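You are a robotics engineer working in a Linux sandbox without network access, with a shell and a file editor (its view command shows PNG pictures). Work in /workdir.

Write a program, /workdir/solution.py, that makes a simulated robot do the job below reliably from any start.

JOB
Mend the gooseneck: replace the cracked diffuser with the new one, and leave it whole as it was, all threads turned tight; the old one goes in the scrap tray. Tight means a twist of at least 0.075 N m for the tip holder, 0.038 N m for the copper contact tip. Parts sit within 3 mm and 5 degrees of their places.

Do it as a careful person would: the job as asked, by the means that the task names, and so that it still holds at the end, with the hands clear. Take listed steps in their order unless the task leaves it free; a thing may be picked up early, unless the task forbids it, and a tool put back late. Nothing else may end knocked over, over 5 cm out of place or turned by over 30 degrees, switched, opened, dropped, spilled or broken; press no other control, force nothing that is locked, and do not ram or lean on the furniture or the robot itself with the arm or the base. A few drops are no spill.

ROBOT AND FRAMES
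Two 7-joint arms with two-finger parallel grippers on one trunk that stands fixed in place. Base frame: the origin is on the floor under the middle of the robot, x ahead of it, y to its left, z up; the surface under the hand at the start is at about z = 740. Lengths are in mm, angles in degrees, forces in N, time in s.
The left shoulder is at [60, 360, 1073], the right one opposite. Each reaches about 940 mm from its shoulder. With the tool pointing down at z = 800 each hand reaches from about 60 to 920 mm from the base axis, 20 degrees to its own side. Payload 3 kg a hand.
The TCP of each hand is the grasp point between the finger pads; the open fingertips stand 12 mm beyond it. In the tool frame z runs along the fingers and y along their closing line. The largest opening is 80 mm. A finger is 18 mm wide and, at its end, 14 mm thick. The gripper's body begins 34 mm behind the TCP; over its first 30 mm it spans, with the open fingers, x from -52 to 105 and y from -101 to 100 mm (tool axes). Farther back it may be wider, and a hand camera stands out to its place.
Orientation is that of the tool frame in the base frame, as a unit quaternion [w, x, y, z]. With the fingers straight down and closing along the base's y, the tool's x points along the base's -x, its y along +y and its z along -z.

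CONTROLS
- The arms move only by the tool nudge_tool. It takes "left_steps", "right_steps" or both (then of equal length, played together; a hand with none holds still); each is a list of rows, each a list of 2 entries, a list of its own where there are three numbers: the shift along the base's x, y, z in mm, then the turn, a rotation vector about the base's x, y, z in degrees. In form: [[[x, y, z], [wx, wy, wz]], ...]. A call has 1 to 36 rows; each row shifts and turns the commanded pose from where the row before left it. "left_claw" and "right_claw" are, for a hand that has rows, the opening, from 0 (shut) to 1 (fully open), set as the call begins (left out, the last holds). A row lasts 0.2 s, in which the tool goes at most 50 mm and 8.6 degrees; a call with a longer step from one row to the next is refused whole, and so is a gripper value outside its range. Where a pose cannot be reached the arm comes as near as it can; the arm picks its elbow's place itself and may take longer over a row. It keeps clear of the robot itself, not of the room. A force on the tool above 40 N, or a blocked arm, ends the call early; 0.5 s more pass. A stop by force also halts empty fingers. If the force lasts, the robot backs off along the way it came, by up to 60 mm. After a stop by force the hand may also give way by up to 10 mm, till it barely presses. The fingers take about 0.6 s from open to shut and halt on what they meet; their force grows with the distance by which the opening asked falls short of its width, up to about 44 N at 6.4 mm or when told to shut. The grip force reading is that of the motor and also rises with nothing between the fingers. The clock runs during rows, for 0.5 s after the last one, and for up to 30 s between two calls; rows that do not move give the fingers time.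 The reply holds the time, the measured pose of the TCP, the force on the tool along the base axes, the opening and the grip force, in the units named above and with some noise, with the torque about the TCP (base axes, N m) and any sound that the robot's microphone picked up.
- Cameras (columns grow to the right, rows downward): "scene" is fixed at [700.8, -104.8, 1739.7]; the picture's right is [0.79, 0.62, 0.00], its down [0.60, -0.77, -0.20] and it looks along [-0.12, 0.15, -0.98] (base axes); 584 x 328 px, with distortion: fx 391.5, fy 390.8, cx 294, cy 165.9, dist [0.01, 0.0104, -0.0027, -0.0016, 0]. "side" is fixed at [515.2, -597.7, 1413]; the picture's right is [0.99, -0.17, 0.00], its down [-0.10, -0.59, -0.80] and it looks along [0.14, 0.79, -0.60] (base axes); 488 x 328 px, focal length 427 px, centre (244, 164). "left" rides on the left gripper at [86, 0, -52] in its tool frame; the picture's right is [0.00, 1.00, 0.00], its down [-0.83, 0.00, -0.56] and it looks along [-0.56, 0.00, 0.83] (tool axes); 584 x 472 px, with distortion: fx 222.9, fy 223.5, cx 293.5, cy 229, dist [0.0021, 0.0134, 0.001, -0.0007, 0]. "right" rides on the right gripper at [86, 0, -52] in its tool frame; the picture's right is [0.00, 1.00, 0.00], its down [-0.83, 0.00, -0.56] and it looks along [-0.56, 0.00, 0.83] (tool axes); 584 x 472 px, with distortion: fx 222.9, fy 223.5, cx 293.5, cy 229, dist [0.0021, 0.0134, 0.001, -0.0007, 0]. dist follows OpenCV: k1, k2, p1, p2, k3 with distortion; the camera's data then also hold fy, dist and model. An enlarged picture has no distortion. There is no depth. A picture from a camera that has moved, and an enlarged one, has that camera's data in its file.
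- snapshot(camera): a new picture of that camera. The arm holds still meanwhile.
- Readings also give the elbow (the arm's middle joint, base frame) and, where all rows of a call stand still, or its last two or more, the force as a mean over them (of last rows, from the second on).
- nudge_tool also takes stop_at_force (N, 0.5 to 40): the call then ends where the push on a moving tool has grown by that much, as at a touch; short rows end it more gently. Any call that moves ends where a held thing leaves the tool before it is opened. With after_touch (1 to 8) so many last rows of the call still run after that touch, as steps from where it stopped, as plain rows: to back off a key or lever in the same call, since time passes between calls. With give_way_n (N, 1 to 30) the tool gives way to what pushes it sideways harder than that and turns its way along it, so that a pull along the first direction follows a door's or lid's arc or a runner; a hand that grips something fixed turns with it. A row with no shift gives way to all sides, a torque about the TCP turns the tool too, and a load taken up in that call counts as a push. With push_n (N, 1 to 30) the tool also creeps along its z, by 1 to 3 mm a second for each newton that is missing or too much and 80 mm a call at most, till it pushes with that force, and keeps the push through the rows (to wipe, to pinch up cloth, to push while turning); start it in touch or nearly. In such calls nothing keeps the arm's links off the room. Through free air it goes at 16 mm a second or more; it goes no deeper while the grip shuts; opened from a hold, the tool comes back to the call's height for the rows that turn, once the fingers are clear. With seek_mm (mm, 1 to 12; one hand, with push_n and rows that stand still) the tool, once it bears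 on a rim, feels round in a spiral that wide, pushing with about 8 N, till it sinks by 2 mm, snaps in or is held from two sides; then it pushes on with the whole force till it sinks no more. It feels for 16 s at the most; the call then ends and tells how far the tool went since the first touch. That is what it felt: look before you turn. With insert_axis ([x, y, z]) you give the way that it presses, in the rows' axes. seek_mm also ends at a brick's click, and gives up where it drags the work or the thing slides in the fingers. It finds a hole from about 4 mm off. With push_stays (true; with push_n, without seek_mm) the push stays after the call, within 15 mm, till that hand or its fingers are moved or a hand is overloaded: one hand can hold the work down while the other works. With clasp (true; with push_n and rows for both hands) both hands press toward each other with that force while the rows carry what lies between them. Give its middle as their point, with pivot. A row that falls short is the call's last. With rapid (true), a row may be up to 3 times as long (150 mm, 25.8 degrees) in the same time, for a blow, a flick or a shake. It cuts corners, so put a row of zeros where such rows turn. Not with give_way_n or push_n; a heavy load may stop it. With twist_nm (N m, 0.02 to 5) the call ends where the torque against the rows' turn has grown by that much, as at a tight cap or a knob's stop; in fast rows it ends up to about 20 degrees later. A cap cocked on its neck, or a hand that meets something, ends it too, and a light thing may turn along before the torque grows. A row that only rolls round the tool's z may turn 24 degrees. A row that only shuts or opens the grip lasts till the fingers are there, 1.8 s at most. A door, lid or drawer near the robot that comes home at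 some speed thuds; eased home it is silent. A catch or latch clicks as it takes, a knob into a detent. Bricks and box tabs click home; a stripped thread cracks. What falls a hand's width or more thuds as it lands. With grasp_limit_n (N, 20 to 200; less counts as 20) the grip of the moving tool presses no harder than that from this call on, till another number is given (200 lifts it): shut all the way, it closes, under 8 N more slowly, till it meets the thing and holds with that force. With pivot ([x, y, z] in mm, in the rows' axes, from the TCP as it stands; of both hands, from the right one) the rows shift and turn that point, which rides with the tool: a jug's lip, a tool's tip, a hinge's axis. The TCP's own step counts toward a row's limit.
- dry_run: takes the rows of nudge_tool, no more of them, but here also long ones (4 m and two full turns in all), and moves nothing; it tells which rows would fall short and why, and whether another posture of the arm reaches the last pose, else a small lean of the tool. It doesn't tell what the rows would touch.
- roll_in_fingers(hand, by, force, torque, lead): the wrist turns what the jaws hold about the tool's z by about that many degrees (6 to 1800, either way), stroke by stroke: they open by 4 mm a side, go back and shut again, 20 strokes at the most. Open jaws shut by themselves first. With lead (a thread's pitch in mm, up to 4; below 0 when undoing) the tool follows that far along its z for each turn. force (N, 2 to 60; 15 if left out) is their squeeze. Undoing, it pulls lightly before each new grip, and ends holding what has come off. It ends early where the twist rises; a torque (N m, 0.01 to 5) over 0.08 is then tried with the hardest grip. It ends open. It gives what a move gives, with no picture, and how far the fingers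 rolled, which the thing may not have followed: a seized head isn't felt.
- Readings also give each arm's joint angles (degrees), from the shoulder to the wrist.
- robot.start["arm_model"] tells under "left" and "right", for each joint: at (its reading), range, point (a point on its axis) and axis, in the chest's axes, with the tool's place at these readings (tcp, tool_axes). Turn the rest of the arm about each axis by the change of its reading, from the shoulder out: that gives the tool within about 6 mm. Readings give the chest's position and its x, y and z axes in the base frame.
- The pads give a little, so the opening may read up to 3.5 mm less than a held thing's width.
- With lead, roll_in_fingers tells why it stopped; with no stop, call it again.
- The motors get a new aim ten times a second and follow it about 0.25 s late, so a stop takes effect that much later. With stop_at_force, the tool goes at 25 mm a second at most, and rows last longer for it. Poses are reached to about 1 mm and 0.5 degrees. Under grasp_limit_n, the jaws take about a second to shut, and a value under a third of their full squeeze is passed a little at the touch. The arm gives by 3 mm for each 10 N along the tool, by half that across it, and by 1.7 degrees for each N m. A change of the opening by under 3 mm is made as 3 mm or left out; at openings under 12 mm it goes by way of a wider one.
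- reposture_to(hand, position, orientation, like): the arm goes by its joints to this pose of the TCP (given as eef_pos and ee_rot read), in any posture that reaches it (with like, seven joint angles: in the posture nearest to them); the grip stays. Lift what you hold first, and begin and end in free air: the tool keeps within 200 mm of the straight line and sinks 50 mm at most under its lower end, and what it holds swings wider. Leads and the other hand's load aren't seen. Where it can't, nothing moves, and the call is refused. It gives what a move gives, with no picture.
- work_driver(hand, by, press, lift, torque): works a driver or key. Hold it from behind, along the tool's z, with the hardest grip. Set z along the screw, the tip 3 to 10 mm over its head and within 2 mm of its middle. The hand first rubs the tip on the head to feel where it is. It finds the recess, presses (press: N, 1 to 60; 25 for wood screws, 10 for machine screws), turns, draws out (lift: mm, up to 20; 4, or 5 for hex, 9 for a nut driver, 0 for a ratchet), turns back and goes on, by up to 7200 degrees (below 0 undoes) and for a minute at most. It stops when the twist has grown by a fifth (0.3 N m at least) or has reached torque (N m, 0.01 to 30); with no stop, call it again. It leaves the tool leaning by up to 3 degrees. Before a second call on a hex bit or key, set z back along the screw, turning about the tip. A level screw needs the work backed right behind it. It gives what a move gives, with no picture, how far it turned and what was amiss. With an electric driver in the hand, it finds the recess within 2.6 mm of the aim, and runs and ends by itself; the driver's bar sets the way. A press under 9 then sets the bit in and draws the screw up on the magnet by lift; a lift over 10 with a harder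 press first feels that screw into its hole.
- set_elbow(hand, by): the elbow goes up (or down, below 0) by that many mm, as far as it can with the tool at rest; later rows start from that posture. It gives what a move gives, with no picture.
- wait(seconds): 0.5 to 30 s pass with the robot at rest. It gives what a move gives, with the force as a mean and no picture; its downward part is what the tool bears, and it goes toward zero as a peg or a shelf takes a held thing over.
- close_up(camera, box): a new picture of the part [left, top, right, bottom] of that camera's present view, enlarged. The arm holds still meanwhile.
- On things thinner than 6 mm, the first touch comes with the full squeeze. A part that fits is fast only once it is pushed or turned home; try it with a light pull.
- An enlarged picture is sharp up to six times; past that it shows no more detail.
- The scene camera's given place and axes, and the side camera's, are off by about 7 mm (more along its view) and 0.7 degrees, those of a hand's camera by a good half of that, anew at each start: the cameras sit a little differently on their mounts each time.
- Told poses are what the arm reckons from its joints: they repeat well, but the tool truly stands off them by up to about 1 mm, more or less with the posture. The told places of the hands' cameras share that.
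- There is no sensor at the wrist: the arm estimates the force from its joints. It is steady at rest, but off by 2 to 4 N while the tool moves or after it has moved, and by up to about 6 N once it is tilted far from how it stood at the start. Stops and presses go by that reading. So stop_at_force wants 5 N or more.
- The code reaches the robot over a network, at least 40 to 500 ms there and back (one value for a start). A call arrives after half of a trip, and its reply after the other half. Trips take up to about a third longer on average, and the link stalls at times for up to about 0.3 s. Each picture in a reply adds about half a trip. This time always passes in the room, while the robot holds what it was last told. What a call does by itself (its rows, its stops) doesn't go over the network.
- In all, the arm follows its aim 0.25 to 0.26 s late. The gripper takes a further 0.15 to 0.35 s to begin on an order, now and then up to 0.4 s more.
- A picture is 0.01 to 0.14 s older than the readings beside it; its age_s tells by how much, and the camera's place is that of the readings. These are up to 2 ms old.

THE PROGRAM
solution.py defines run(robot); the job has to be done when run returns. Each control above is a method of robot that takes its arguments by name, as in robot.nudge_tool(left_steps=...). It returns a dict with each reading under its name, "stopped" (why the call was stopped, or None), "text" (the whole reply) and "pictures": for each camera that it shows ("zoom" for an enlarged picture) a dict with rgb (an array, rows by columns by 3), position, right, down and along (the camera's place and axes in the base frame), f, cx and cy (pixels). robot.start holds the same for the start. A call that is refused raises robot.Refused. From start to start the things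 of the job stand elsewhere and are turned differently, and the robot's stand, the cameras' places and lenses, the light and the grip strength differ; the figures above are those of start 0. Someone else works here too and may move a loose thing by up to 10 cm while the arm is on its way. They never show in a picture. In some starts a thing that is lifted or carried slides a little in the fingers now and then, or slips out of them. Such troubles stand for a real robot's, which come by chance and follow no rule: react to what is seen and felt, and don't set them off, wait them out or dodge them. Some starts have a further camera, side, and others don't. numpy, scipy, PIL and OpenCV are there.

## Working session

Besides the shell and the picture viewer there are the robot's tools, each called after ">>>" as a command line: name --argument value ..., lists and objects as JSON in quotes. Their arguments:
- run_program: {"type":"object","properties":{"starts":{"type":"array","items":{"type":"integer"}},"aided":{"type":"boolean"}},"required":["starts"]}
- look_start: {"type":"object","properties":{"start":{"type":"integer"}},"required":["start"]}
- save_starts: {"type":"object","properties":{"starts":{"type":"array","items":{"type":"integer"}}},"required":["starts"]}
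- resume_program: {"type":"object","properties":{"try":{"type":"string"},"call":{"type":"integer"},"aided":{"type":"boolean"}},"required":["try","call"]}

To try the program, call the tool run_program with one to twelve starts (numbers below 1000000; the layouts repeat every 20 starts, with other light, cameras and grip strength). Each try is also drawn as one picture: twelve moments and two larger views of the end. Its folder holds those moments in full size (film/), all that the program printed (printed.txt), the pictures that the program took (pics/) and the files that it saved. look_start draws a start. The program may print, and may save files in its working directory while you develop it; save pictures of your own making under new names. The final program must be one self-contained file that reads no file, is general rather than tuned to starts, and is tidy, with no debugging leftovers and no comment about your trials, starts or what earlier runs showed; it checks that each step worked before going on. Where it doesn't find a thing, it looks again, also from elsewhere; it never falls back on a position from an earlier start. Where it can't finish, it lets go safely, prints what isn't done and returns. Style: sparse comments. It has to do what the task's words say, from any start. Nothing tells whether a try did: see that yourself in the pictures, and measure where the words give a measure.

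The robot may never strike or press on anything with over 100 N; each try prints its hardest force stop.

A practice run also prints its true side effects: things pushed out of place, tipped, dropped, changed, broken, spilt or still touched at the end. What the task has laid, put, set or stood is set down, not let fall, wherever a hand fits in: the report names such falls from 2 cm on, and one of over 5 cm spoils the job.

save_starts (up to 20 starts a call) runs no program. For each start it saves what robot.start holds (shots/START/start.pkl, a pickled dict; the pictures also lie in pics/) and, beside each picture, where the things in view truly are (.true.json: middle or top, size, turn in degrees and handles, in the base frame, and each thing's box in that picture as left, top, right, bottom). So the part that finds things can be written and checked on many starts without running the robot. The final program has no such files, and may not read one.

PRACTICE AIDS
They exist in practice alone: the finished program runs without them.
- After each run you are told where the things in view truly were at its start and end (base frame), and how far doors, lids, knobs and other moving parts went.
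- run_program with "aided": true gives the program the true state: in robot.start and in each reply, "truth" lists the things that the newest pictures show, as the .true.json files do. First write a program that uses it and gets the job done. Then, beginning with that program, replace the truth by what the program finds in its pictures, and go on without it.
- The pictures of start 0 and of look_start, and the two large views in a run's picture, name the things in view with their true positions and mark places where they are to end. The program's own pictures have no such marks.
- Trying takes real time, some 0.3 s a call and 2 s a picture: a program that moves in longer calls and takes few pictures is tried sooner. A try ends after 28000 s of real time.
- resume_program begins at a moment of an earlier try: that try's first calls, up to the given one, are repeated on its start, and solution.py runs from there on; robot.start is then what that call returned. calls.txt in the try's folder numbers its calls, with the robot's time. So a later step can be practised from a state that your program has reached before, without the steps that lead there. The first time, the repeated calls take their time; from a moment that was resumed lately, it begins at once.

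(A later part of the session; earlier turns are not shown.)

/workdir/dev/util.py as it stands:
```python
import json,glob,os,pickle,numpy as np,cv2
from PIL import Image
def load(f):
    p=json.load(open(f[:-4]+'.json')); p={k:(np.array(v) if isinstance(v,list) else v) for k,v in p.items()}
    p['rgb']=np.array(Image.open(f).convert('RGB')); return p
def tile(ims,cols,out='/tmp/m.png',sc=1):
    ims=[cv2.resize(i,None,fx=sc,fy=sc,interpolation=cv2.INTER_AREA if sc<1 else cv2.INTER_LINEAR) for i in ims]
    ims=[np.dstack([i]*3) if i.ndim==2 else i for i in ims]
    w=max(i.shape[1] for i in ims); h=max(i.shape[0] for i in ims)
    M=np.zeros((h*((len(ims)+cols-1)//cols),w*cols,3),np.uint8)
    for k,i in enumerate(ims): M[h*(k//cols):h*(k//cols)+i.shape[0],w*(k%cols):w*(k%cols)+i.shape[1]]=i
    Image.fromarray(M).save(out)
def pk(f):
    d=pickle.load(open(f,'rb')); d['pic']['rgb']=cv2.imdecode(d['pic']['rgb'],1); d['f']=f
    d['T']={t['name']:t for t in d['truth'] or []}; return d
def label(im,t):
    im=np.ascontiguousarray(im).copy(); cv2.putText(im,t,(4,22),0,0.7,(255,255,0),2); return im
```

```bash
cd /workdir && sed -n 1,420p src/f_job.py
```

```text
TIP_HEIGHT = 180.5
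CRUISE_HEIGHT = 265.0
HOLDER_TORQUE = 0.16
TIP_TORQUE = 0.07
YAWS = range(-240, 241, 10)
LOOSE = slides(LEVEL, 4) + slides([UP], 1.5) + swings(LEVEL, 2) + swings([UP], 6)


class Part:
    """A part and where it is.

    Heights over its foot: grip, where it is taken standing, and side_grip, where it is taken lying.
    Heights of its foot over the bench: seat, and entry, where it first has to fit the post.
    The hand may lean by up to lean while it fits the part; slope is how the part lies on the bench.
    """

    def __init__(self, name, shape, width, grip, side_grip, seat, entry, lean, slope=0.0, pale=False):
        self.name, self.shape, self.width, self.grip, self.side_grip = name, shape, width, grip, side_grip
        self.seat, self.entry, self.lean, self.slope, self.pale = seat, entry, lean, slope, pale
        self.foot, self.axis, self.last_seen, self.held, self.flats = None, UP, None, None, None

    @property
    def middle(self):
        return self.foot + self.axis * self.shape.length / 2

    @property
    def standing(self):
        return abs(self.axis[2]) > 0.97

    @property
    def held_straight(self):
        foot, axis = self.held
        return abs(righting_pitch(axis)) < self.lean and abs(axis[1]) < 0.08 and abs(foot @ axis + self.grip) < 0.4 * self.grip

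    def place(self, foot, axis):
        self.foot, self.axis = foot, axis
        self.last_seen = self.middle

    def flip(self):
        self.place(self.foot + self.axis * self.shape.length, -self.axis)

    def lose(self, near):
        self.foot, self.axis, self.flats, self.last_seen = None, UP, None, near

    def lowest(self, rise):
        """The height of the part's lowest point over its foot, given the sine of its axis's rise."""
        radii, heights = self.shape.outline.T
        level = np.sqrt(np.maximum(1 - rise ** 2, 0))
        return np.min(np.multiply.outer(rise, heights) - np.multiply.outer(level, radii), -1)

    def obstacle(self):
        radius, length = self.shape.radius, self.shape.length
        lean = np.linalg.norm(self.axis[:2])
        top = self.middle[2] + abs(self.axis[2]) * length / 2 + lean * radius
        return Prism(self.middle, (max(0, lean * length / 2 - radius), 0), top, bearing(self.axis), radius)

    def resting(self, foot, axis, stand):
        """For the part at this foot and axis in the tool: the cost, pitch and TCP height of its best put-down."""
        pitches = np.arange(-70.0, 71)
        ups = np.column_stack([-np.sin(np.radians(pitches)), 0 * pitches, -np.cos(np.radians(pitches))])
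        rises = np.clip(ups @ axis, -1, 1)
        heights = -(ups @ foot + self.lowest(rises))
        tilts = np.degrees(np.arccos(rises if stand else np.abs(rises)))
        costs = np.where(tilts < 12, 2 * tilts, 60 * stand + 2 * np.abs(tilts - 90 - self.slope)) + 0.1 * np.abs(pitches)
        costs += 100 * np.maximum(0, 1.5 - heights - (hand_points(40) @ ups.T).min(0))
        best = np.argmin(costs)
        return costs[best], pitches[best], heights[best]


class Job:
    def __init__(self, robot):
        self.robot = robot
        self.main, self.helper = self.hands = Hand(robot, "right"), Hand(robot, "left")
        self.nozzle = Part("nozzle", NOZZLE, 25.7, grip=58, side_grip=52, seat=97, entry=142, lean=10)
        self.holder = Part("tip holder", HOLDER, 15, grip=15.5, side_grip=19, seat=139.5, entry=146, lean=3, slope=7.5)
        diffuser = dict(shape=DIFFUSER, width=18.8, grip=16, side_grip=18, seat=115.5, entry=139, lean=20)
        self.old, self.new = Part("cracked diffuser", **diffuser), Part("new diffuser", **diffuser, pale=True)
        self.parts = self.nozzle, self.holder, self.old, self.new
        self.floor = TABLE_Z
        self.post = self.tray = self.leaflet = None
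        self.way, self.failed_ways, self.bad_spots = None, [], []

    # Moving about

    @property
    def cruise(self):
        return self.floor + CRUISE_HEIGHT

    def other(self, hand):
        return self.hands[hand is self.hands[0]]

    def rise(self, hand):
        if hand.pos[2] < self.cruise - 5:
            hand.move(hand.within_reach(at_height(hand.pos, self.cruise), hand.yaw, hand.pitch))

    def withdraw(self, hand):
        home = np.array([420.0, -480.0 * hand.sign, self.floor + 390])
        if np.linalg.norm(hand.pos - home) > 20:
            self.rise(hand)
            hand.move(home, 0, 0)

    def travel(self, hand, point, yaw, pitch=0.0, opening=None, height=CRUISE_HEIGHT):
        self.withdraw(self.other(hand))
        self.rise(hand)
        hand.move(hand.within_reach(at_height(point, self.floor + height), yaw, pitch), yaw, pitch, opening=opening)

    def on_post(self, part):
        return part.foot is not None and apart(part.foot, self.post) < 8 and part.foot[2] > self.floor + 80

    def obstacles(self, but):
        parts = [part.obstacle() for part in self.parts if part.foot is not None and part is not but]
        stand = [] if self.post is None else stand_prisms(self.post, self.floor)
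        return stand + parts + [thing for thing in (self.tray, self.leaflet) if thing]

    def ground(self, spot):
        if self.post is not None and stand_prisms(self.post, self.floor)[0].distance(at_height(spot, self.floor)) < 0:
            return self.floor + PLATE
        return self.floor + Tray.BOTTOM * (self.tray is not None and self.tray.room(spot) > 0)

    def choose(self, hand, part, ways):
        """Of ways given as (cost, TCP, yaw, pitch, opening), the best that is clear and that the arm can follow."""
        obstacles, ranked = self.obstacles(part), []
        for cost, tcp, yaw, pitch, opening in ways:
            if hand.reaches(tcp, yaw, pitch) and hand.reaches(tcp + 55 * UP, yaw, pitch):
                points = tcp + hand_points(opening) @ attitude(yaw, pitch).T
                room = clearance(obstacles, points)
                if room > 1.5 and points[:, 2].min() > self.floor + 0.5:
                    cost += 40 / room + max(0, 25 - room) + 0.02 * abs(yaw - hand.yaw)
                    cost += 60 * sum(np.abs(np.r_[tcp, yaw, pitch] - failed).max() < 12 for failed in self.failed_ways)
                    ranked.append((cost, tcp, yaw, pitch, opening))
        for _, tcp, yaw, pitch, opening in sorted(ranked, key=lambda way: way[0])[:40]:
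            above = hand.within_reach(at_height(tcp, self.cruise), yaw, pitch)
            beyond = tcp - 8 * UP, yaw, pitch + 4 * np.sign(pitch)
            if pitch == 0 or hand.can_follow([(above, yaw, pitch), (tcp, yaw, pitch), beyond]):
                self.way = np.r_[tcp, yaw, pitch]
                return tcp, yaw, pitch, opening
        return None

    # Looking

    def survey(self):
        for x in (600, 500, 680):
            for hand in self.hands:
                hand.move([x, -215 * hand.sign, self.floor + 390], 0, 0, opening=80)
            views = [hand.look() for hand in self.hands]
            plans = [Plan(view, self.floor) for view in views]
            self.leaflet = self.leaflet or find_leaflet(plans)
            for hand, view, plan in zip(self.hands, views, plans):
                hand.table_tones = plan.table
                self.tray = Plan(view, self.floor + Tray.HEIGHT).tray() or self.tray
                if self.post is None:
                    self.post = self.find_post(hand, view)
                if self.new.foot is None:
                    self.scan(hand, view, self.new)
            if self.leaflet and self.tray and self.post is not None and self.new.foot is not None:
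                break
        if self.post is None or not self.tray:
            raise Lost("the gooseneck or the scrap tray is not to be seen")
        if not self.main.reaches(at_height(self.post, self.cruise)):
            self.main, self.helper = self.helper, self.main

    def find_post(self, hand, view):
        seat = self.floor + self.nozzle.seat
        for spot in Plan(view, seat + NOZZLE.length / 2).spots(self.nozzle, self.leaflet, 4):
            close, foot = hand.zoom(spot, 75), at_height(spot, seat)
            for reach in (35, 10):
                foot, _, share = locate(close, NOZZLE, [(at_height(foot, seat), UP)], reach, slides(np.eye(3), 5))
            if share > 0.55:
                return at_height(foot, 0)
        return None

    def sight_tip(self, hand, tip):
        """The contact tip's end in the nozzle's mouth, as the camera places it, with the view."""
        view = hand.zoom(tip, 26)
        ray = unit(tip - view.eye)
        guesses = [(tip + depth * ray, UP) for depth in (-10, -5, 0, 5, 10)]
        mouth, _, share = locate(view, NOZZLE_MOUTH, guesses, 15, slides(np.eye(3), 4), level=False)
        face, _, face_share = refine(view, TIP_FACE, mouth, UP, slides(across(ray), 0.5), reaches=(5, 3))
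        if min(share, face_share) < 0.6:
            raise Trouble("the contact tip is not to be seen in the nozzle")
        return view, face

    def calibrate(self, hand):
        """Sights the tip from all round, which gives both its place and the camera's seat on the hand."""
        tip, sights = at_height(self.post, self.floor + TIP_HEIGHT), []
        self.travel(hand, tip, 0, opening=80)
        for height, yaw in ((85, 0), (22, 0), (22, 90), (22, 180), (85, 180)):
            yaw *= hand.sign
            hand.move(hand.within_reach(tip + height * UP, yaw), yaw, 0)
            view, seen = self.sight_tip(hand, tip)
            sights.append((view, (seen - view.eye) @ view.axes))
            if yaw == 0:
                tip = seen
        if hand is self.main:
            self.gauge_height(hand, tip)

        def misses(unknown):
            point, mount, rows = at_height(unknown, self.floor + TIP_HEIGHT), unknown[2:], []
            for view, seen in sights:
                miss, ray = (point - view.remount(mount).eye) @ view.axes - seen, unit(seen)
                rows.append(miss - 0.6 * ray * (miss @ ray))
            return np.r_[np.concatenate(rows) / 0.1, mount[:3] / 4, mount[3:] / 0.5]

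        fit = least_squares(misses, np.r_[tip[:2], np.zeros(6)])
        if np.abs(fit.fun).max() > 8:
            raise Trouble("the views of the tip disagree")
        hand.post, hand.mount = at_height(fit.x, 0), fit.x[2:]
        if hand is self.main:
            self.post = hand.post
            for part in (self.nozzle, self.holder, self.old):
                part.place(at_height(self.post, self.floor + part.seat), UP)

    def gauge_height(self, hand, tip):
        """Touches the nozzle's mouth with the shut fingertips."""
        hand.move(tip + 28 * UP, 0, 0, opening=0)
        if not hand.shift(-28 * UP, 2, touch=6):
            raise Trouble("the nozzle is not where it was seen")
        self.floor = hand.pos[2] - 12.5 - TIP_HEIGHT
        hand.shift(20 * UP)

    def measure_tray(self, hand):
        for height in (CRUISE_HEIGHT, 360, CRUISE_HEIGHT):
            self.travel(hand, self.tray.centre + [30, 0, 0], 0, height=height)
            expected, self.tray = self.tray, Plan(hand.look(), self.floor + Tray.HEIGHT).tray() or self.tray
            if self.tray is not expected and apart(self.tray.centre, expected.centre) < 25:
                return

    def recognise(self, hand, view, part, foot, axis, share):
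        """Takes a fit for the part's place if it is good and of the right colour."""
        if share < 0.6:
            return False
        outline = view.project(part.shape.contour(foot, axis, view.eye)[0])
        inside = cv2.fillConvexPoly(np.zeros(view.size[::-1], np.uint8), cv2.convexHull(outline.astype(np.int32)), 1)
        tint = (np.median(view.tones[inside > 0], 0) - hand.table_tones) @ [0, 0.6, 1]
        if part.shape is DIFFUSER and (tint < 0.25) != part.pale:
            return False
        reverse = part.shape is DIFFUSER and axis @ part.axis < 0
        part.place(foot, axis)
        if reverse:
            part.flip()
        return True

    def examine(self, hand, part, spot):
        """Looks closely for the part about a spot: standing, lying or, beside other things, leaning."""
        shape = part.shape
        view = hand.zoom(spot, 32 + shape.length / 2)
        crowded = clearance(self.obstacles(part), at_height(spot, self.floor + 5)) < shape.length / 2 + 10
        rises = np.radians([-part.slope, -25, -12, 12, 25, 45] if crowded else [-part.slope])
        axes = [UP] + [heading(float(a)) * np.cos(rise) + UP * np.sin(rise) for rise in rises for a in range(0, 360, 12)]
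        guesses = []
        for base, axis in product({self.ground(spot + 12 * heading(float(a))) for a in range(0, 360, 90)}, axes):
            middle = view.on_level(view.project(spot), base - part.lowest(axis[2]) + axis[2] * shape.length / 2)
            guesses.append((middle - axis * shape.length / 2, axis))
        return self.recognise(hand, view, part, *locate(view, shape, guesses, 25, LOOSE, tries=10 if crowded else 5))

    def examine_post(self, hand, part):
        seat, travel = at_height(hand.post, self.floor + part.seat), part.entry - part.seat + 3
        view = hand.zoom(seat + UP * (part.shape.length + travel) / 2, (part.shape.length + travel) / 2 + 10)
        guesses = [(seat + height * UP, UP) for height in np.arange(0, travel, 2)]
        freedoms = slides(LEVEL, 0.6) + slides([UP], 2) + swings(LEVEL, 1)
        part.axis = UP
        return self.recognise(hand, view, part, *locate(view, part.shape, guesses, 1.5, freedoms))

    def scan(self, hand, view, part):
        """Examines the likeliest spots of a wide view."""
        level = self.floor + part.shape.radius
        spots = list(Plan(view, level).spots(part, self.leaflet, 8))
        if part is not self.new and part.last_seen is not None:
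            spots.sort(key=lambda spot: apart(spot, part.last_seen))
        if self.tray and view.shows(view.project(at_height(self.tray.centre, level)), 30):
            spots += [at_height(self.tray.centre + k * self.tray.frame[:, 0], level) for k in (0, -40, 40)]
        return any(self.examine(hand, part, spot) for spot in spots)

    def overlook(self, point, prefer, twist=0, height=CRUISE_HEIGHT):
        """Brings a hand's camera over a point and returns that hand."""
        hand = min((prefer, self.other(prefer)), key=lambda hand: max(800, apart(point, hand.shoulder)))
        yaw = hand.azimuth(point) + twist * hand.sign
        self.travel(hand, point - 20 * heading(yaw), yaw, opening=80, height=height)
        return hand

    def find(self, part, prefer):
        """Brings the part's place up to date, searching the bench if it has gone."""
        if self.on_post(part):
            return
        if part.foot is not None and self.examine(self.overlook(part.middle, prefer), part, part.middle):
            return
        near = self.post if part.last_seen is None else part.last_seen
        part.lose(near)
        self.robot.wait(seconds=2)
        if apart(near, self.post) < 40:
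            self.travel(self.main, self.post, 0, opening=80)
            if self.examine_post(self.main, part):
                return
        sweep = [(self.post + [dx, dy, 0], 0) for dy in (-50, -380, 300) for dx in (-20, -220)]
        for point, twist in [(near, 0), (near, 100)] + sweep + [(near, 180), (near, -80)]:
            hand = self.overlook(point, prefer, twist, 360)
            if self.scan(hand, hand.look(), part):
                self.examine(self.overlook(part.middle, prefer, twist), part, part.middle)
                return
        raise Lost(f"the {part.name} is nowhere to be seen")

    def inspect(self, hand, part):
        """Measures how the part sits in the fingers."""
        shape, (foot, axis) = part.shape, part.held
        middle = foot + axis * shape.length / 2
        view = hand.zoom(hand.world(middle), shape.length / 2 + 14)
        ray = unit(hand.world(middle) - view.eye)

        def behind_pads(points):
            x, y, z = (hand.local(points) - [hand.lens[0], 0, hand.lens[2]]).T
            return (np.abs(np.degrees(np.arctan2(-x, z)) - 57) < 8) & (np.abs(y) > hand.width / 2 - 2.2)

        def between_pads(foot, axis):
            nearest = hand.local(foot + axis * np.clip((hand.pos - foot) @ axis, 0, shape.length))
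            return np.all(np.abs(nearest) < [9, 4, 13])

        x, y, z = hand.axes.T
        freedoms = slides([x, z], 2) + slides([y], 0.7) + swings([y], 3) + swings([x, z], 0.7)
        for tilts, reach in (((0, -3, 3), 6), (range(-42, 43, 6), 14)):
            swung = [turn([0, tilt, 0]) for tilt in tilts]
            guesses = [(hand.world(swing @ foot) + depth * ray, hand.axes @ swing @ axis)
                       for swing in swung for depth in np.arange(-reach, reach + 1, 2)]
            seen, seen_axis, share = locate(view, shape, guesses, reach + 2, freedoms, behind_pads, False, 5, between_pads)
            if share > 0.62 and between_pads(seen, seen_axis):
                part.held = hand.local(seen), seen_axis @ hand.axes
                return True
        return False

    # Taking up and putting down

    def grasps(self, hand, part):
        shape = part.shape
        if part.standing:
            grip = part.middle + UP * (part.grip - shape.length / 2)
            ways = [(0 if part.flats is None else 0.4 * abs(wrap(yaw - part.flats, 60)), grip, yaw, pitch, part.width, 0)
                    for yaw, pitch in product(YAWS, (0,) if self.on_post(part) else (0, 15, -15, 30, -30))]
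        else:
            ways = []
            for half_turns, skew, pitch, lift in product(range(-2, 3), (0, 20, -20, 90), (32, 16, 0, -25, -40, -52), (0, 7)):
                yaw = bearing(part.axis) + 180 * half_turns + skew
                grip = part.foot + part.axis * (part.side_grip if skew == 0 else shape.length / 2)
                width = shape.length * abs(np.sin(np.radians(skew))) + 2 * shape.radius * np.cos(np.radians(skew))
                for aside in (0, -5, 5):
                    ways.append((40 * bool(skew) + 15 * lift + 3 * abs(aside), grip + aside * heading(yaw), yaw, pitch, width, lift))
        base = part.foot[2] + part.lowest(part.axis[2])
        for cost, tcp, yaw, pitch, width, lift in ways:
            axes = attitude(yaw, pitch)
            tcp = at_height(tcp, max(tcp[2], base + 1.5 - (hand_points(0)[len(HAND_BODY):] @ axes[2]).min()) + lift)
            if not hand.reaches(tcp, yaw, pitch) or part.obstacle().distance(tcp + HAND_BODY @ axes.T).min() < 2:
                continue
            cost += part.resting((part.foot - tcp) @ axes, part.axis @ axes, part is not self.old)[0] + 0.5 * abs(pitch)
            cost += 80 * (part.axis[2] > 0.97 and abs(pitch) > part.lean)
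            for margin in (24, 10):
                if width + margin <= 80:
                    yield cost + (24 - margin), tcp, yaw, pitch, width + margin

    def approach(self, hand, part, tcp, yaw, pitch, opening):
        """Hovers over the part for a close look. Returns where to grip, or None if that needs planning anew."""
        before, axis = part.middle, part.axis
        self.travel(hand, tcp, yaw, pitch, opening)
        hand.move(at_height(tcp, max(tcp[2] + 30, part.obstacle().top + 28)), yaw, pitch)
        if self.on_post(part):
            if self.examine_post(hand, part):
                return at_height(hand.post, part.foot[2] + part.grip)
        else:
            view = hand.zoom(before, part.shape.length / 2 + 18)
            if self.recognise(hand, view, part, *locate(view, part.shape, [(part.foot, axis)], 8, LOOSE)):
                if part is self.new and ends_mixed_up(view, part.foot, part.axis):
                    part.flip()
                if part.axis @ axis < 0.97 or apart(part.middle, before) > 6:
                    return None
                return tcp + np.clip(part.middle - before, [-6, -6, -0.5], [6, 6, 3])
        part.lose(before)
        self.failed_ways.append(self.way)
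        return None

    def take(self, hand, part, tcp):
        mounted, opening = self.on_post(part), hand.width
        blocked = hand.move(tcp + 8 * UP, step=5, touch=8)
        if not blocked:
            hand.centre(np.zeros(3), tcp, 0.5)
            hand.shift(UP * (tcp[2] - hand.pos[2]), 4, touch=8)
            part.held = hand.local(part.foot) * [1, 0 if part.standing else 1, 1], part.axis @ hand.axes
            if mounted and part is self.holder:
                self.unscrew(hand)
            else:
                hand.grip(0)
        if blocked or not part.width - 7 < hand.width < max(part.shape.length, part.width) + 3:
            hand.grip(opening)
            raise Trouble(f"the fingers missed the {part.name}")
        hand.holding, part.foot = part, None
        hand.shift(20 * UP, 4)
        clear = self.floor + (TIP_HEIGHT if part is self.nozzle else self.holder.entry) + part.grip + 8
        if mounted and hand.pos[2] < clear:
            hand.shift(UP * (clear - hand.pos[2]))
        self.rise(hand)

    def unscrew(self, hand):
        for force in (25, 25, 25, 45, 45):
            if "come off" in hand.roll(by=-1800, lead=-1, force=force)[1]:
                return
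        raise Trouble("the tip holder does not come off")

    def fetch(self, part, hand, straight=False):
        """Ends with the part in this hand; a lying or far one is first stood where that hand can take it from above."""
        for _ in range(10):
            self.find(part, hand)
            for taker in (hand, self.other(hand)):
                way = self.choose(taker, part, self.grasps(taker, part))
                if way:
                    break
            else:
                raise Stuck(f"no hand can get at the {part.name}")
            tcp = self.approach(taker, part, *way)
            if tcp is not None:
                self.take(taker, part, tcp)
                if taker is hand and (part.held_straight or not straight):
                    return
```

```bash
cd /workdir && sed -n '421,$p' src/f_job.py
```

```text
                self.put_aside(taker, part, hand)
        raise Trouble(f"the {part.name} is not to be had straight in the fingers")

    def put_down(self, hand, part, spot):
        """Sets the held part down by touch; returns False if the hand has no room there."""
        self.inspect(hand, part)
        foot, axis = part.held
        _, pitch, height = part.resting(foot, axis, part is not self.old)
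        ways = []
        for yaw in YAWS:
            axes = attitude(yaw, pitch)
            outward = heading(hand.azimuth(spot))
            tcp = at_height(spot - axes @ (foot + axis * part.shape.length / 2), spot[2] + height)
            cost = 30 * outward @ (axes @ axis - axes[:, 2]) + 0.05 * abs(yaw - hand.azimuth(spot)) * (abs(pitch) < 20)
            ways.append((cost, tcp, yaw, pitch, min(80, hand.width + 18)))
        way = self.choose(hand, part, ways)
        if not way:
            return False
        tcp, yaw, pitch, opening = way
        self.travel(hand, tcp, yaw, pitch)
        hand.move(tcp + 18 * UP, yaw, pitch)
        if not hand.shift(-26 * UP, 3, touch=6) or hand.pos[2] > tcp[2] + 12:
            self.rise(hand)
            return False
        part.flats = yaw if part is self.holder and hand.width < 14.6 and abs(pitch) < 5 else None
        part.place(hand.world(foot), hand.axes @ axis)
        hand.grip(opening)
        hand.shift(25 * UP, 6)
        self.rise(hand)
        return True

    def free_spots(self, part, hands):
        """Places on the bench well away from everything and from the bench's edge, near the gooseneck."""
        spots = at_height(self.post, self.floor) + block((-200, 100), (-400, 200), (0, 0), 25)
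        costs = 0.2 * apart(spots, self.post + [-60, -60, 0]) + 0.3 * np.maximum(0, self.post[0] - 100 - spots[:, 0])
        for obstacle in self.obstacles(part):
            tall = obstacle.top > self.floor + 60
            costs += np.maximum(0, 110 + 40 * tall + 50 * (part is self.nozzle) - obstacle.distance(spots))
        for spot in spots[np.argsort(costs)]:
            reached = all(330 < apart(spot, hand.shoulder) < 730 for hand in hands)
            if reached and all(apart(spot, bad) > 60 for bad in self.bad_spots):
                yield spot

    def put_aside(self, hand, part, taker=None):
        clear = None
        for _, spot in zip(range(6), self.free_spots(part, (hand, taker or hand))):
            self.travel(hand, spot, 10 * round(hand.azimuth(spot) / 10))
            if Plan(hand.look(), self.floor).plain(spot, 50):
                clear = spot
                if self.put_down(hand, part, spot):
                    if not self.examine(hand, part, part.middle):
                        self.find(part, hand)
                    return
            self.bad_spots.append(spot)
        self.bad_spots = []
        self.let_go(hand, part, next(self.free_spots(part, [hand])) if clear is None else clear)
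        self.find(part, hand)

    def let_go(self, hand, part, spot):
        """Lowers the part until it bears, however it sits in the fingers."""
        self.travel(hand, spot, hand.azimuth(spot))
        hand.shift(UP * (self.floor + 8 - hand.pos[2]), 5, touch=6)
        hand.grip(min(80, hand.width + 18))
        part.lose(spot)
        self.rise(hand)

    # The steps

    def take_off(self, part):
        self.find(part, self.main)
        if self.on_post(part):
            self.fetch(part, self.main)
            self.put_aside(self.main, part)

    def tray_hand(self):
        return min(self.hands, key=lambda hand: apart(self.tray.centre, hand.shoulder))

    def in_tray(self, part):
        hand = self.tray_hand()
        self.measure_tray(hand)
        self.find(part, hand)
        return self.tray.room(part.middle) > 0

    def scrap(self, part):
        hand = self.tray_hand()
        try:
            self.fetch(part, hand)
        except Stuck:
            if self.in_tray(part):
                return
            raise
        self.measure_tray(hand)
        if not self.put_down(hand, part, at_height(self.tray.centre, self.floor + Tray.BOTTOM)):
            raise Trouble("the hand does not get into the tray")
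        if not self.in_tray(part):
            raise Trouble(f"the {part.name} is not in the tray")

    def check_scrap(self, part):
        if not self.in_tray(part):
            self.scrap(part)

    def offer(self, hand, part, yaw):
        """Lowers the held part onto the post until it bears, and returns how high its foot then stands."""
        self.travel(hand, hand.post, yaw)
        over = TIP_HEIGHT + 9 if part is self.nozzle else self.holder.entry + 10
        probes = [np.zeros(3)] * 4 + [radius * heading(a + 45 * radius) for radius in (0.8, 1.5) for a in (0, 180, 90, 270)]
        for stage, probe in enumerate(probes):
            if not self.inspect(hand, part):
                raise Trouble(f"the {part.name} is not to be made out in the fingers")
            if not part.held_straight:
                raise Trouble(f"the {part.name} has shifted in the fingers")
            foot, axis = part.held
            pitch = righting_pitch(axis)
            if stage == 0 or abs(pitch - hand.pitch) > 1.5:
                height = self.floor + over if stage == 0 else hand.world(foot)[2]
                hand.move(at_height(hand.post, height) - attitude(yaw, pitch) @ foot, yaw, pitch)
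            if stage == 0:
                continue
            hand.centre(foot, hand.post + probe)
            goal = part.entry + 2.5 if stage == 1 else part.seat - 3
            touched = hand.shift(UP * (self.floor + goal - hand.world(foot)[2]), 3, touch=7)
            height = hand.world(foot)[2] - self.floor
            if stage > 1 and height < part.entry - (0 if part is self.holder else 8):
                return height
            if touched:
                hand.shift(3 * UP)
        raise Trouble(f"the {part.name} does not go onto the post")

    def seated(self, part):
        return self.on_post(part) and part.foot[2] < self.floor + part.seat + 1.3

    def let_go_and_check(self, hand, part):
        part.lose(self.post)
        hand.grip(part.width + 24)
        hand.shift(UP * (self.floor + part.seat + part.shape.length + 30 - hand.pos[2]))
        if not (self.examine_post(hand, part) and self.seated(part)):
            raise Trouble(f"the {part.name} is not in its seat")

    def fit_diffuser(self, part):
        if part.foot is None:
            self.find(part, self.main)
        if not self.seated(part):
            self.fetch(part, self.main, straight=True)
            self.offer(self.main, part, 180 * self.main.sign * (righting_pitch(part.held[1]) < -5))
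            self.let_go_and_check(self.main, part)

    def tighten(self, hand, force, torque, turns):
        rolled = 0.0
        while rolled < 360 * turns:
            angle, why = hand.roll(by=min(1800, 360 * turns), lead=1, force=force, torque=torque)
            rolled += max(angle, 30)
            if "torque asked for" in why:
                return
        raise Trouble("the thread does not come tight")

    def fit_holder(self, part):
        hand = self.main
        self.fetch(part, hand, straight=True)
        self.offer(hand, part, 180 * hand.sign)
        hand.move(hand.pos - 1.5 * UP, 0, 0)
        hand.holding = None
        part.lose(self.post)
        self.tighten(hand, 25, HOLDER_TORQUE, 6)
        self.let_go_and_check(hand, part)

    def tighten_tip(self, part):
        hand = self.main
        self.travel(hand, hand.post, 0, opening=26)
        hand.move(at_height(hand.post, self.floor + TIP_HEIGHT + 16), 0, 0)
        hand.centre(np.zeros(3), hand.post)
        hand.shift(UP * (self.floor + TIP_HEIGHT - 9.5 - hand.pos[2]), 5, touch=8)
        self.tighten(hand, 45, TIP_TORQUE, 2)
        self.let_go_and_check(hand, part)

    def fit_nozzle(self, part):
        hand = self.main
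        self.fetch(part, hand, straight=True)
        height = self.offer(hand, part, 0)
        hand.shift(UP * (part.seat - 12 - height), 2, touch=24)
        self.let_go_and_check(hand, part)

    def regroup(self):
        """Ends with both hands empty and up."""
        for hand, _ in product(self.hands, range(4)):
            if self.way is not None:
                self.failed_ways.append(self.way)
                self.way = None
            try:
                if not hand.holding and hand.pos[2] < self.cruise - 5 and hand.width > 4:
                    hand.grip(min(80, hand.width + 8))
                self.rise(hand)
                if hand.holding:
                    self.put_aside(hand, hand.holding)
                    self.way = None
            except (Trouble, self.robot.Refused) as trouble:
                print(trouble)

    def attempt(self, step, subject):
        for _ in range(10):
            try:
                step(subject)
                return True
            except (Trouble, self.robot.Refused) as trouble:
                print(trouble)
                self.regroup()
                if isinstance(trouble, Lost):
                    break
        return False

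    def steps(self):
        return [("look over the bench", lambda _: self.survey(), None),
                ("measure the gooseneck", lambda _: self.calibrate(self.main), None),
                ("measure it with the other hand", lambda _: self.calibrate(self.helper), None),
                ("take off the nozzle", self.take_off, self.nozzle),
                ("unscrew the tip holder", self.take_off, self.holder),
                ("put the cracked diffuser in the scrap tray", self.scrap, self.old),
                ("fit the new diffuser", self.fit_diffuser, self.new),
                ("screw the tip holder tight", self.fit_holder, self.holder),
                ("tighten the contact tip", self.tighten_tip, self.holder),
                ("push the nozzle home", self.fit_nozzle, self.nozzle),
                ("see that the cracked diffuser is still in the tray", self.check_scrap, self.old)]

    def mend(self, steps):
        undone = []
        for index, (words, step, subject) in enumerate(steps):
            if not self.attempt(step, subject):
                undone.append(words)
                if subject is not self.old or self.on_post(self.old):
                    undone += [words for words, _, _ in steps[index + 1:]]
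                    break
        for hand in self.hands:
            self.attempt(self.withdraw, hand)
        print("Not done: " + "; ".join(undone) + "." if undone else "The gooseneck is mended.")


def run(robot):
    job = Job(robot)
    job.mend(job.steps())
```

```bash
cd /workdir && cat dev/spy2.py dev/build.sh dev/lg.sh dev/lib.py; ls dev runs | head -100; nproc
```

```text
import pickle as _pk, time as _time, os as _os, traceback as _tb, builtins as _bi
np.set_printoptions(precision=2, suppress=True, linewidth=200)
_LOG = open('log.txt', 'a', buffering=1)
def LOG(*a): _bi.print(*a, file=_LOG)
def print(*a): _bi.print(f'[{SPY.n}]', *a); LOG('!!!', *a)
SPY = None
class Spy:
    def __init__(s, robot, n=0):
        global SPY; SPY = s
        s._r = robot; s.start = robot.start; s.Refused = robot.Refused; s.n = n; s.truth = {}; s.last = robot.start; s.job = None; s.hook = None; s.pic = None
        s.note(robot.start); _os.makedirs('d', exist_ok=True); _os.makedirs('st', exist_ok=True)
    def note(s, r):
        for t in r.get('truth') or []: s.truth[t['name']] = t
    def __getattr__(s, name):
        def f(**k):
            if s.hook: s.hook(name, k)
            r = getattr(s._r, name)(**k); s.n += 1; s.note(r)
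            if name == 'dry_run': LOG(f'  {s.n} dry', r['text'][:200].replace('\n', ' | '))
            elif 'left_eef_pos' in r:
                s.last = r
                h = 'left' if ('left_steps' in k or k.get('hand') == 'left') else 'right'
                q = r[h + '_ee_rot']; R = Rotation.from_quat([q[1], q[2], q[3], q[0]]).as_matrix(); yaw = bearing(R[:, 1]) - 90
                ex = [l for l in r['text'].split('\n') if not l.startswith(('left_', 'right_', 'clock', 'chest', 'strokes', 'stops so far', 'truth')) and 'joints allow' not in l]
                ex = ' | '.join(ex).replace("the commanded pose now lies on the row's line, as far along as the tool got", '').replace('the force on the tool changed by as much as was asked', 'TOUCH')
                LOG(f"  {s.n} t{r['clock']:.0f} {name[:4]} {h[0]}", ' '.join(f'{a[-5:]}={round(float(b), 2)}' for a, b in k.items() if 'steps' not in a and a != 'hand'), r[h + '_eef_pos'],
                    f"y{wrap(yaw):.1f} p{np.degrees(np.arctan2(R[:,2] @ heading(yaw), -R[2,2])):.1f} F{r[h+'_force']} w{r[h+'_grip_width']} g{r[h+'_gripper_force']:.0f}", ex)
            for c, p in r['pictures'].items():
                p = dict(p); p['rgb'] = cv2.imencode('.png', p['rgb'])[1]
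                s.pic = dict(pic=p, cam=k.get('camera'), truth=r.get('truth'), state={a: b for a, b in s.last.items() if a not in ('pictures', 'arm_model', 'truth', 'text')}, fits=[])
                s.picfile = f'd/{s.n:03d}_{c}.pk'; s.save()
            return r
        return f
    def save(s): _pk.dump(s.pic, open(s.picfile, 'wb'))

def _wrap(obj, name, after=None, before=None):
    old = obj[name] if isinstance(obj, dict) else getattr(obj, name)
    def new(*a, **k):
        if before: before(*a, **k)
        r = old(*a, **k)
        if after: after(r, *a, **k)
        return r
    if isinstance(obj, dict): obj[name] = new
    else: setattr(obj, name, new)
_TN = {'nozzle': 'copper gas nozzle'}
def _tr(part):
    t = SPY.truth.get(_TN.get(part.name, part.name)); return f" TRUE {t['centre']} tilt {t['tilt']}" if t else ''
def _shape(s): return [k for k in ('NOZZLE', 'HOLDER', 'DIFFUSER', 'NOZZLE_MOUTH') if globals()[k] is s][0]
def _loc(r, view, shape, *a, **k):
    SPY.pic['fits'].append((_shape(shape), r, view.eye, view.axes)); SPY.save(); LOG(f'      fit@{SPY.n}', _shape(shape), r[0], r[1], f'{r[2]:.2f}')
_wrap(globals(), 'locate', _loc)
def _rec(r, job, hand, view, part, foot, axis, share):
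    tint = 0
    if share > 0.4:
        o = view.project(part.shape.contour(foot, axis, view.eye)[0]); m = cv2.fillConvexPoly(np.zeros(view.size[::-1], np.uint8), cv2.convexHull(o.astype(np.int32)), 1)
        tint = np.median(view.tones[m > 0], 0) - hand.table_tones
    LOG('      REC', part.name, r, f'{share:.2f}', 'tint', tint, 'foot_h %.1f' % (foot[2] - job.floor), _tr(part))
_wrap(Job, 'recognise', _rec)
_wrap(Job, 'inspect', lambda r, job, hand, part: LOG('      HELD', part.name, r, part.held[0], 'lean %.1f' % righting_pitch(part.held[1]), 'foot-post', hand.world(part.held[0]) - at_height(hand.post, job.floor), _tr(part)))
_wrap(Job, 'choose', lambda r, job, hand, part, ways: LOG('      WAY', hand.side, part.name, r))
_wrap(Job, 'calibrate', lambda r, job, hand: LOG('      CAL', hand.side, hand.post, hand.mount, 'floor %.2f' % job.floor))
_wrap(Job, 'survey', lambda r, job: LOG('      SURVEY', job.post, job.tray.centre, job.leaflet and (job.leaflet.centre, job.leaflet.yaw)))
_wrap(Job, 'offer', lambda r, job, hand, part, yaw: LOG('      OFFER', part.name, r))
def _ud(r, view, foot, axis):
    middle = foot + axis * DIFFUSER.length / 2; ray = unit(view.eye - middle); out = axis * np.sign(axis @ ray)
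    face, _, bore = refine(view, BORE, middle + out * DIFFUSER.length / 2, out, slides(across(ray), 0.3) + slides([ray], 1), reaches=(6, 3))
    LOG('      ENDS', r, 'cos %.2f bore %.2f chamfer %.2f' % (out @ ray, bore, refine(view, CHAMFER, face + 0.5 * out, out, slides(across(ray), 0.02), reaches=(3,))[2]), _tr(SPY.job.new))
_wrap(globals(), 'ends_mixed_up', _ud)
_wrap(Job, 'measure_tray', lambda r, job, hand: LOG('      TRAY', job.tray.centre, job.tray.yaw))
def _dump(job, step, subject):
    names = [w for w, s, u in job.steps() if s == step and u is subject]
    LOG('=== STEP', SPY.n, names or step.__name__)
    st = dict(job={k: getattr(job, k) for k in ('floor', 'post', 'bad_spots')}, tray=job.tray and (job.tray.centre, job.tray.yaw), leaflet=job.leaflet and (job.leaflet.centre, job.leaflet.yaw),
              hands=[{k: getattr(h, k) for k in ('mount', 'post', 'table_tones')} for h in job.hands], parts=[{k: getattr(p, k) for k in ('foot', 'axis', 'last_seen', 'flats')} for p in job.parts], start=START)
    _pk.dump(st, open(f'st/{SPY.n:03d}.pk', 'wb'))
_wrap(Job, 'attempt', before=_dump)
START = None
def make_job(robot, resume=None):
    global START
    if resume is None:
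        START = {k: robot.start[k] for k in ('chest position', 'arm_model')}; START['pictures'] = {c: robot.start['pictures'][c] for c in ('left', 'right')}
        START['first'] = {k: v for k, v in robot.start.items() if k not in ('pictures', 'truth')}
        job = Job(Spy(robot))
    else:
        st = _pk.load(open(f'/workdir/runs/{resume[0]}/st/{resume[1]:03d}.pk', 'rb')); START = st['start']
        spy = Spy(robot, resume[1]); now = robot.start; spy.start = dict(START['first'], pictures=START['pictures'])
        job = Job(spy); job.__dict__.update(st['job']); job.tray = Tray(*st['tray']); job.leaflet = st['leaflet'] and Leaflet(*st['leaflet'])
        if 'left_eef_pos' not in now: now = spy.wait(seconds=0.5)
        for h, s in zip(job.hands, st['hands']): h.__dict__.update(s); h.note(now)
        for p, s in zip(job.parts, st['parts']): p.__dict__.update(s)
    SPY.job = job
    return job
def guarded(job, steps):
    try: job.mend(steps)
    except Exception as e: LOG(_tb.format_exc()); print('CRASH', repr(e)[:100])
def run(robot):
    job = make_job(robot); guarded(job, job.steps())
#!/bin/bash
cd /workdir; cat src/[a-f]_*.py dev/spy2.py "$@" > solution.py; python -c "import ast;ast.parse(open('solution.py').read())"; python -m pyflakes solution.py 2>/dev/null | grep -v redefin
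#!/bin/bash
# usage: lg.sh run from to  : compact log between call numbers
awk -v a=$2 -v b=$3 '{ if (match($0,/^  [0-9]+ /)) n=$1+0; if (n>=a && n<=b) print }' /workdir/runs/$1/log.txt | grep -v -e ' dry every' -e '^      fit@' | sed -e 's/np.float64//g; s/array//g; s/nudg //; s/the commanded pose is now the measured one//; s/  */ /g; s/\([0-9]\.[0-9][0-9]\)[0-9]*/\1/g; s/tint \[[^]]*\]//; s/stopped in row/row/; s/(right hand)//; s/(left hand)//' | cut -c1-${4:-170}
import sys; sys.path.insert(0,'dev')
from util import *
for f in sorted(glob.glob('src/[a-f]_*.py')): exec(compile(open(f).read(),f,'exec'))
RUNS=['016_start1']+['017_start%d'%i for i in (2,5,6,7,9,13)]
def draw(view,shape,foot,axis,col=(0,255,0),im=None,hidden=None,sc=1):
    im=cv2.resize(view.rgb,None,fx=sc,fy=sc,interpolation=cv2.INTER_CUBIC) if im is None else im
    p,t=shape.contour(foot,axis,view.eye,0.8)
    if hidden is not None: p=p[~hidden(p)]
    for u in view.project(p): cv2.circle(im,tuple(np.round((u+0.5)*sc-0.5).astype(int).tolist()),0,col,2 if sc>1 else 1)
    return im
def pose(d,side='right'):
    w,x,y,z=d['state'][side+'_ee_rot']; return np.array(d['state'][side+'_eef_pos']),Rotation.from_quat([x,y,z,w]).as_matrix()
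np.set_printoptions(precision=2,suppress=True,linewidth=170)
dev:
base.py
build.sh
collect.py
e1.py
e10.py
e2.py
e3.py
e4.py
e5.py
e6.py
e7.py
e8.py
e9.py
lg.sh
lib.py
mock.py
mont.py
spy.py
spy2.py
t_cal.py
t_ov.py
t_plan.py
t_plan2.py
t_shape.py
t_top.py
util.py
v1.py
x1.py

runs:
002_start0
003_start0
004_start0
005_start0
006_start0
007_start0
008_start0
009_start0
010_start0
011_start0
012_start0
013_start0
014_start0
015_start0
016_start1
017_start13
017_start2
017_start5
017_start6
017_start7
017_start9
018_start2
019_start2
020_start2
020_start6
021_start23
021_start24
021_start28
021_start30
021_start31
021_start32
021_start34
021_start35
021_start36
021_start37
021_start38
021_start39
022_start23
022_start24
022_start28
022_start30
022_start31
022_start32
022_start34
022_start35
022_start36
022_start37
022_start38
022_start39
2
```

```bash
cd /workdir && cat dev/mock.py
```

```text
"""Kinematic mock: real code paths, vision results overridden by a toy world."""
exec(open('dev/lib.py').read())
import random, copy, builtins
class Refused(Exception): pass
class Mock:
    Refused=Refused
    def __init__(s,n,seed,pdrop):
        s.start=pickle.load(open(f'shots/{n}/start.pkl','rb')); s.rng=random.Random(seed); s.pdrop=pdrop; s.n=0; s.drops=0
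        T={}
        for f in glob.glob(f'shots/{n}/pics/*.true.json'):
            for t in json.load(open(f))['things']: T[t['name']]=t
        s.T=T; s.post=at_height(np.array(T['copper gas nozzle']['centre'],float),0) if 'copper gas nozzle' in T else np.array([660.,-60,0])
        new=np.array(T['new diffuser']['centre'],float) if 'new diffuser' in T else s.post+[50,-150,0]
        s.things={'nozzle':[s.post+837*UP,UP],'tip holder':[s.post+879.5*UP,UP],'cracked diffuser':[s.post+855.5*UP,UP],'new diffuser':[at_height(new,740),UP]}
        s.h={}
        for side in('left','right'):
            w,x,y,z=s.start[side+'_ee_rot']; s.h[side]=dict(p=np.array(s.start[side+'_eef_pos']),R=Rotation.from_quat([x,y,z,w]).as_matrix(),w=80,held=None,yaw=0.)
    def reply(s,text='',stopped=None,**k):
        s.n+=1; r=dict(text=text,stopped=stopped,pictures={},**k)
        for side,h in s.h.items():
            x,y,z,w=Rotation.from_matrix(h['R']).as_quat(); sg=1 if side=='right' else -1
            r.update({side+'_eef_pos':h['p'].tolist(),side+'_ee_rot':[w,x,y,z],side+'_grip_width':h['w'],side+'_joint angles':[0,0,0,0,0,0,-sg*h['yaw']]})
        return r
    def part(s,name): return [p for p in s.job.parts if p.name==name][0]
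    def bottom(s,name):
        foot,axis=s.things[name]; p=s.part(name)
        return foot[2]+p.lowest(axis[2]), (740+p.seat+(4 if name=='tip holder' else 0) if apart(foot,s.post)<3 else 740+4*(s.job.tray.room(foot)>0))
    def settle(s,name,scatter):
        p=s.part(name); foot,axis=s.things[name]; mid=foot+axis*p.shape.length/2
        if not scatter and apart(foot,s.post)<3: s.things[name]=[s.post+UP*(740+p.seat),UP]; return
        if scatter:
            while True:
                m=mid+np.array([s.rng.gauss(0,45),s.rng.gauss(0,45),0]); a=heading(s.rng.uniform(0,360))
                ends=np.array([at_height(m+k*a*max(0,p.shape.length/2-p.shape.radius),758) for k in(-1,0,1)])
                if clearance(stand_prisms(s.post,740)[1:]+[s.job.tray,s.job.leaflet],ends)>p.shape.radius: break
            mid=m; axis=s.rng.choice([UP,-UP,a,a,a]) if p.shape is DIFFUSER else a
        if abs(axis[2])>0.9: axis=UP*np.sign(axis[2])
        else: axis=heading(bearing(axis))*np.cos(np.radians(p.slope))-UP*np.sin(np.radians(p.slope))
        foot=mid-axis*p.shape.length/2; s.things[name]=[at_height(foot,s.job.ground(mid)-p.lowest(axis[2])),axis]
    def grip(s,side,v):
        h=s.h[side]
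        if v>0:
            if h['held']: s.settle(h['held'][0],False)
            h['held']=None; h['w']=80*v
        elif not h['held']:
            h['w']=0
            for name,(foot,axis) in s.things.items():
                p=s.part(name)
                if np.linalg.norm(foot+axis*np.clip((h['p']-foot)@axis,0,p.shape.length)-h['p'])<13:
                    h['held']=name,(foot-h['p'])@h['R'],axis@h['R']; h['w']=p.width-0.5; break
    def nudge_tool(s,stop_at_force=None,**k):
        side='left' if 'left_steps' in k else 'right'; h=s.h[side]; rows=k[side+'_steps']; assert 1<=len(rows)<=36
        json.dumps(rows)
        if side+'_claw' in k: assert 0<=k[side+'_claw']<=1; s.grip(side,k[side+'_claw'])
        drop=s.rng.randrange(len(rows)) if h['held'] and not stop_at_force and len(rows)>4 and s.drops<4 and s.rng.random()<s.pdrop else -1
        for i,(d,w) in enumerate(rows):
            assert np.linalg.norm(d)<=50 and np.linalg.norm(w)<=8.6,(d,w)
            h['p']=h['p']+d; h['R']=turn(w)@h['R']; h['yaw']+=wrap(bearing(h['R'][:,1])-90-h['yaw'])
            if h['held']:
                name,f,a=h['held']; s.things[name]=[h['p']+h['R']@f,h['R']@a]
                if i==drop: s.settle(name,True); h['held']=None; h['w']=0; s.drops+=1; return s.reply('the held thing left the tool','x')
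                b,g=s.bottom(name)
                if stop_at_force and b<=g: return s.reply('as much as was asked','x')
            elif stop_at_force and h['w']==0 and h['p'][2]<934: return s.reply('as much as was asked','x')
        return s.reply()
    def dry_run(s,**k): return s.reply()
    def wait(s,seconds): return s.reply()
    def roll_in_fingers(s,hand,by,**k):
        if by<0: s.grip(hand,0); return s.reply(stopped='come off')
        s.grip(hand,0.3); return s.reply(stopped='torque asked for')
    def snapshot(s,camera):
        p=dict(s.start['pictures'][camera]); h=s.h[camera]; H=s.job.hands[camera=='left']
        ax=h['R']@H.lens_axes; p.update(position=h['p']+h['R']@H.lens,right=ax[:,0],down=ax[:,1],along=ax[:,2])
        r=s.reply(); r['pictures']={camera:p}; return r
    def close_up(s,camera,box):
        json.dumps(box); r=s.snapshot(camera); p=r['pictures'][camera]; k=584/(box[2]-box[0])
        p.update(f=p['f']*k,cx=(p['cx']-box[0])*k,cy=(p['cy']-box[1])*k,dist=None); return r
REAL=len(sys.argv)>4
_locate,_refine,_emu=locate,refine,ends_mixed_up
def locate(view,shape,guesses,reach,*a,**k):
    if REAL: _locate(view,shape,guesses[:3],reach,*a,**k)
    if shape is NOZZLE_MOUTH: return M.post+920.5*UP,UP,0.9
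    for name,(foot,axis) in M.things.items():
        mid=foot+axis*shape.length/2
        if M.part(name).shape is shape and min(np.linalg.norm(mid-f-a*shape.length/2) for f,a in guesses)<reach+6:
            M.seen=name
            if shape is DIFFUSER and max(a@axis for f,a in guesses)<0.9: return foot+axis*shape.length,-axis,0.8
            return foot,axis,0.9
    return guesses[0][0],guesses[0][1],0.3
def refine(view,shape,foot,axis,*a,**k): return foot,axis,0.9
def ends_mixed_up(view,foot,axis):
    _emu(view,foot,axis); return abs(axis@unit(view.eye-foot))>0.45 and axis@M.things['new diffuser'][1]<0
Plan.spots=lambda s,part,leaflet,count:[at_height(M.things[part.name][0]+M.things[part.name][1]*part.shape.length/2,s.points[0,0,2])]
Plan.plain=lambda s,spot,r:True
Plan.tray=lambda s:Tray(M.post+[20,270,0],0)
def find_leaflet(plans): return Leaflet(M.post+[290,0,0],0)
_rec=Job.recognise
def rec(job,hand,view,part,foot,axis,share):
    hand.table_tones=np.array([0,0,100. if M.seen=='new diffuser' else -100.]); return _rec(job,hand,view,part,foot,axis,share)
Job.recognise=rec
for seed in range(int(sys.argv[1]),int(sys.argv[2])):
    M=Mock(seed%20,seed,float(sys.argv[3])); M.seen=None; M.job=job=Job(M); out=[]
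    def print(*a): out.append(str(a[0]))
    job.mend(job.steps())
    ok=all(np.linalg.norm(M.things[p.name][0]-M.post-UP*(740+p.seat))<1 for p in(job.nozzle,job.holder,job.new)) and job.tray.room(M.things[job.old.name][0])>0
    builtins.print(seed,'OK' if ok else 'FAIL',M.n,'drops',M.drops,sorted({o for o in out if 'slipped' not in o and 'mended' not in o}),'' if ok else {n:(t[0]-M.post,t[1]) for n,t in M.things.items()},flush=True)
```

```bash
cd /workdir && ls runs/022_start23 runs/022_start23/film; for r in runs/022_*; do echo == $r; grep -h -e ENDS -e '!!!' $r/log.txt | cut -c1-160 | head -12; done; cat dev/util.py
```

```text
runs/022_start23:
calls.txt
d
film
film.png
log.txt
pics
printed.txt
solution.py
st

runs/022_start23/film:
00_0s.png
01_20s.png
02_43s.png
03_64s.png
04_81s.png
05_102s.png
06_125s.png
07_267s.png
08_318s.png
09_376s.png
10_441s.png
11_496s.png
== runs/022_start23
!!! the nozzle slipped out of the fingers
!!! the nozzle slipped out of the fingers
!!! the tip holder slipped out of the fingers
      ENDS False cos 0.75 bore 0.95 chamfer 0.32  TRUE [696.0, -172.0, 752.0] tilt 0
!!! no hand can get at the tip holder
!!! no hand can get at the tip holder
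!!! no hand can get at the tip holder
!!! no hand can get at the tip holder
!!! no hand can get at the tip holder
!!! no hand can get at the tip holder
!!! no hand can get at the tip holder
!!! no hand can get at the tip holder
== runs/022_start24
      ENDS False cos 0.74 bore 0.96 chamfer 0.28  TRUE [801.0, -158.0, 752.0] tilt 0
!!! The gooseneck is mended.
== runs/022_start28
!!! no hand can get at the new diffuser
      ENDS False cos 0.75 bore 0.98 chamfer 0.28  TRUE [811.0, -293.0, 752.0] tilt 0
!!! The gooseneck is mended.
== runs/022_start30
      ENDS False cos 0.72 bore 0.96 chamfer 0.33  TRUE [637.0, -243.0, 752.0] tilt 0
!!! the tip holder slipped out of the fingers
!!! The gooseneck is mended.
== runs/022_start31
      ENDS False cos 0.72 bore 0.98 chamfer 0.30  TRUE [753.0, -219.0, 752.0] tilt 0
!!! The gooseneck is mended.
== runs/022_start32
      ENDS False cos 0.70 bore 0.98 chamfer 0.31  TRUE [746.0, -129.0, 752.0] tilt 0
!!! The gooseneck is mended.
== runs/022_start34
      ENDS False cos 0.75 bore 0.98 chamfer 0.29  TRUE [768.0, -255.0, 752.0] tilt 0
!!! The gooseneck is mended.
== runs/022_start35
      ENDS False cos 0.75 bore 0.97 chamfer 0.32  TRUE [714.0, -184.0, 752.0] tilt 0
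!!! The gooseneck is mended.
== runs/022_start36
      ENDS False cos 0.73 bore 0.99 chamfer 0.31  TRUE [745.0, -49.0, 752.0] tilt 0
!!! The gooseneck is mended.
== runs/022_start37
      ENDS False cos 0.71 bore 0.96 chamfer 0.31  TRUE [614.0, -52.0, 752.0] tilt 0
!!! the nozzle slipped out of the fingers
!!! The gooseneck is mended.
== runs/022_start38
!!! the right arm was stopped or fell short
      ENDS False cos 0.72 bore 0.98 chamfer 0.35  TRUE [745.0, -296.0, 752.0] tilt 0
!!! the nozzle slipped out of the fingers
!!! the right arm was stopped or fell short
!!! The gooseneck is mended.
== runs/022_start39
      ENDS False cos 0.71 bore 0.96 chamfer 0.30  TRUE [505.0, -207.0, 752.0] tilt 0
!!! the new diffuser slipped out of the fingers
!!! the right arm was stopped or fell short
!!! the right arm was stopped or fell short
!!! the right arm was stopped or fell short
!!! the right arm was stopped or fell short
!!! the right arm was stopped or fell short
!!! the new diffuser is not to be had straight in the fingers
      ENDS False cos 0.04 bore 0.90 chamfer 0.17  TRUE [407.0, -247.0, 752.0] tilt 0
!!! the right arm was stopped or fell short
!!! the right arm was stopped or fell short
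!!! the right arm was stopped or fell short
import json,glob,os,pickle,numpy as np,cv2
from PIL import Image
def load(f):
    p=json.load(open(f[:-4]+'.json')); p={k:(np.array(v) if isinstance(v,list) else v) for k,v in p.items()}
    p['rgb']=np.array(Image.open(f).convert('RGB')); return p
def tile(ims,cols,out='/tmp/m.png',sc=1):
    ims=[cv2.resize(i,None,fx=sc,fy=sc,interpolation=cv2.INTER_AREA if sc<1 else cv2.INTER_LINEAR) for i in ims]
    ims=[np.dstack([i]*3) if i.ndim==2 else i for i in ims]
    w=max(i.shape[1] for i in ims); h=max(i.shape[0] for i in ims)
    M=np.zeros((h*((len(ims)+cols-1)//cols),w*cols,3),np.uint8)
    for k,i in enumerate(ims): M[h*(k//cols):h*(k//cols)+i.shape[0],w*(k%cols):w*(k%cols)+i.shape[1]]=i
    Image.fromarray(M).save(out)
def pk(f):
    d=pickle.load(open(f,'rb')); d['pic']['rgb']=cv2.imdecode(d['pic']['rgb'],1); d['f']=f
    d['T']={t['name']:t for t in d['truth'] or []}; return d
def label(im,t):
    im=np.ascontiguousarray(im).copy(); cv2.putText(im,t,(4,22),0,0.7,(255,255,0),2); return im
```

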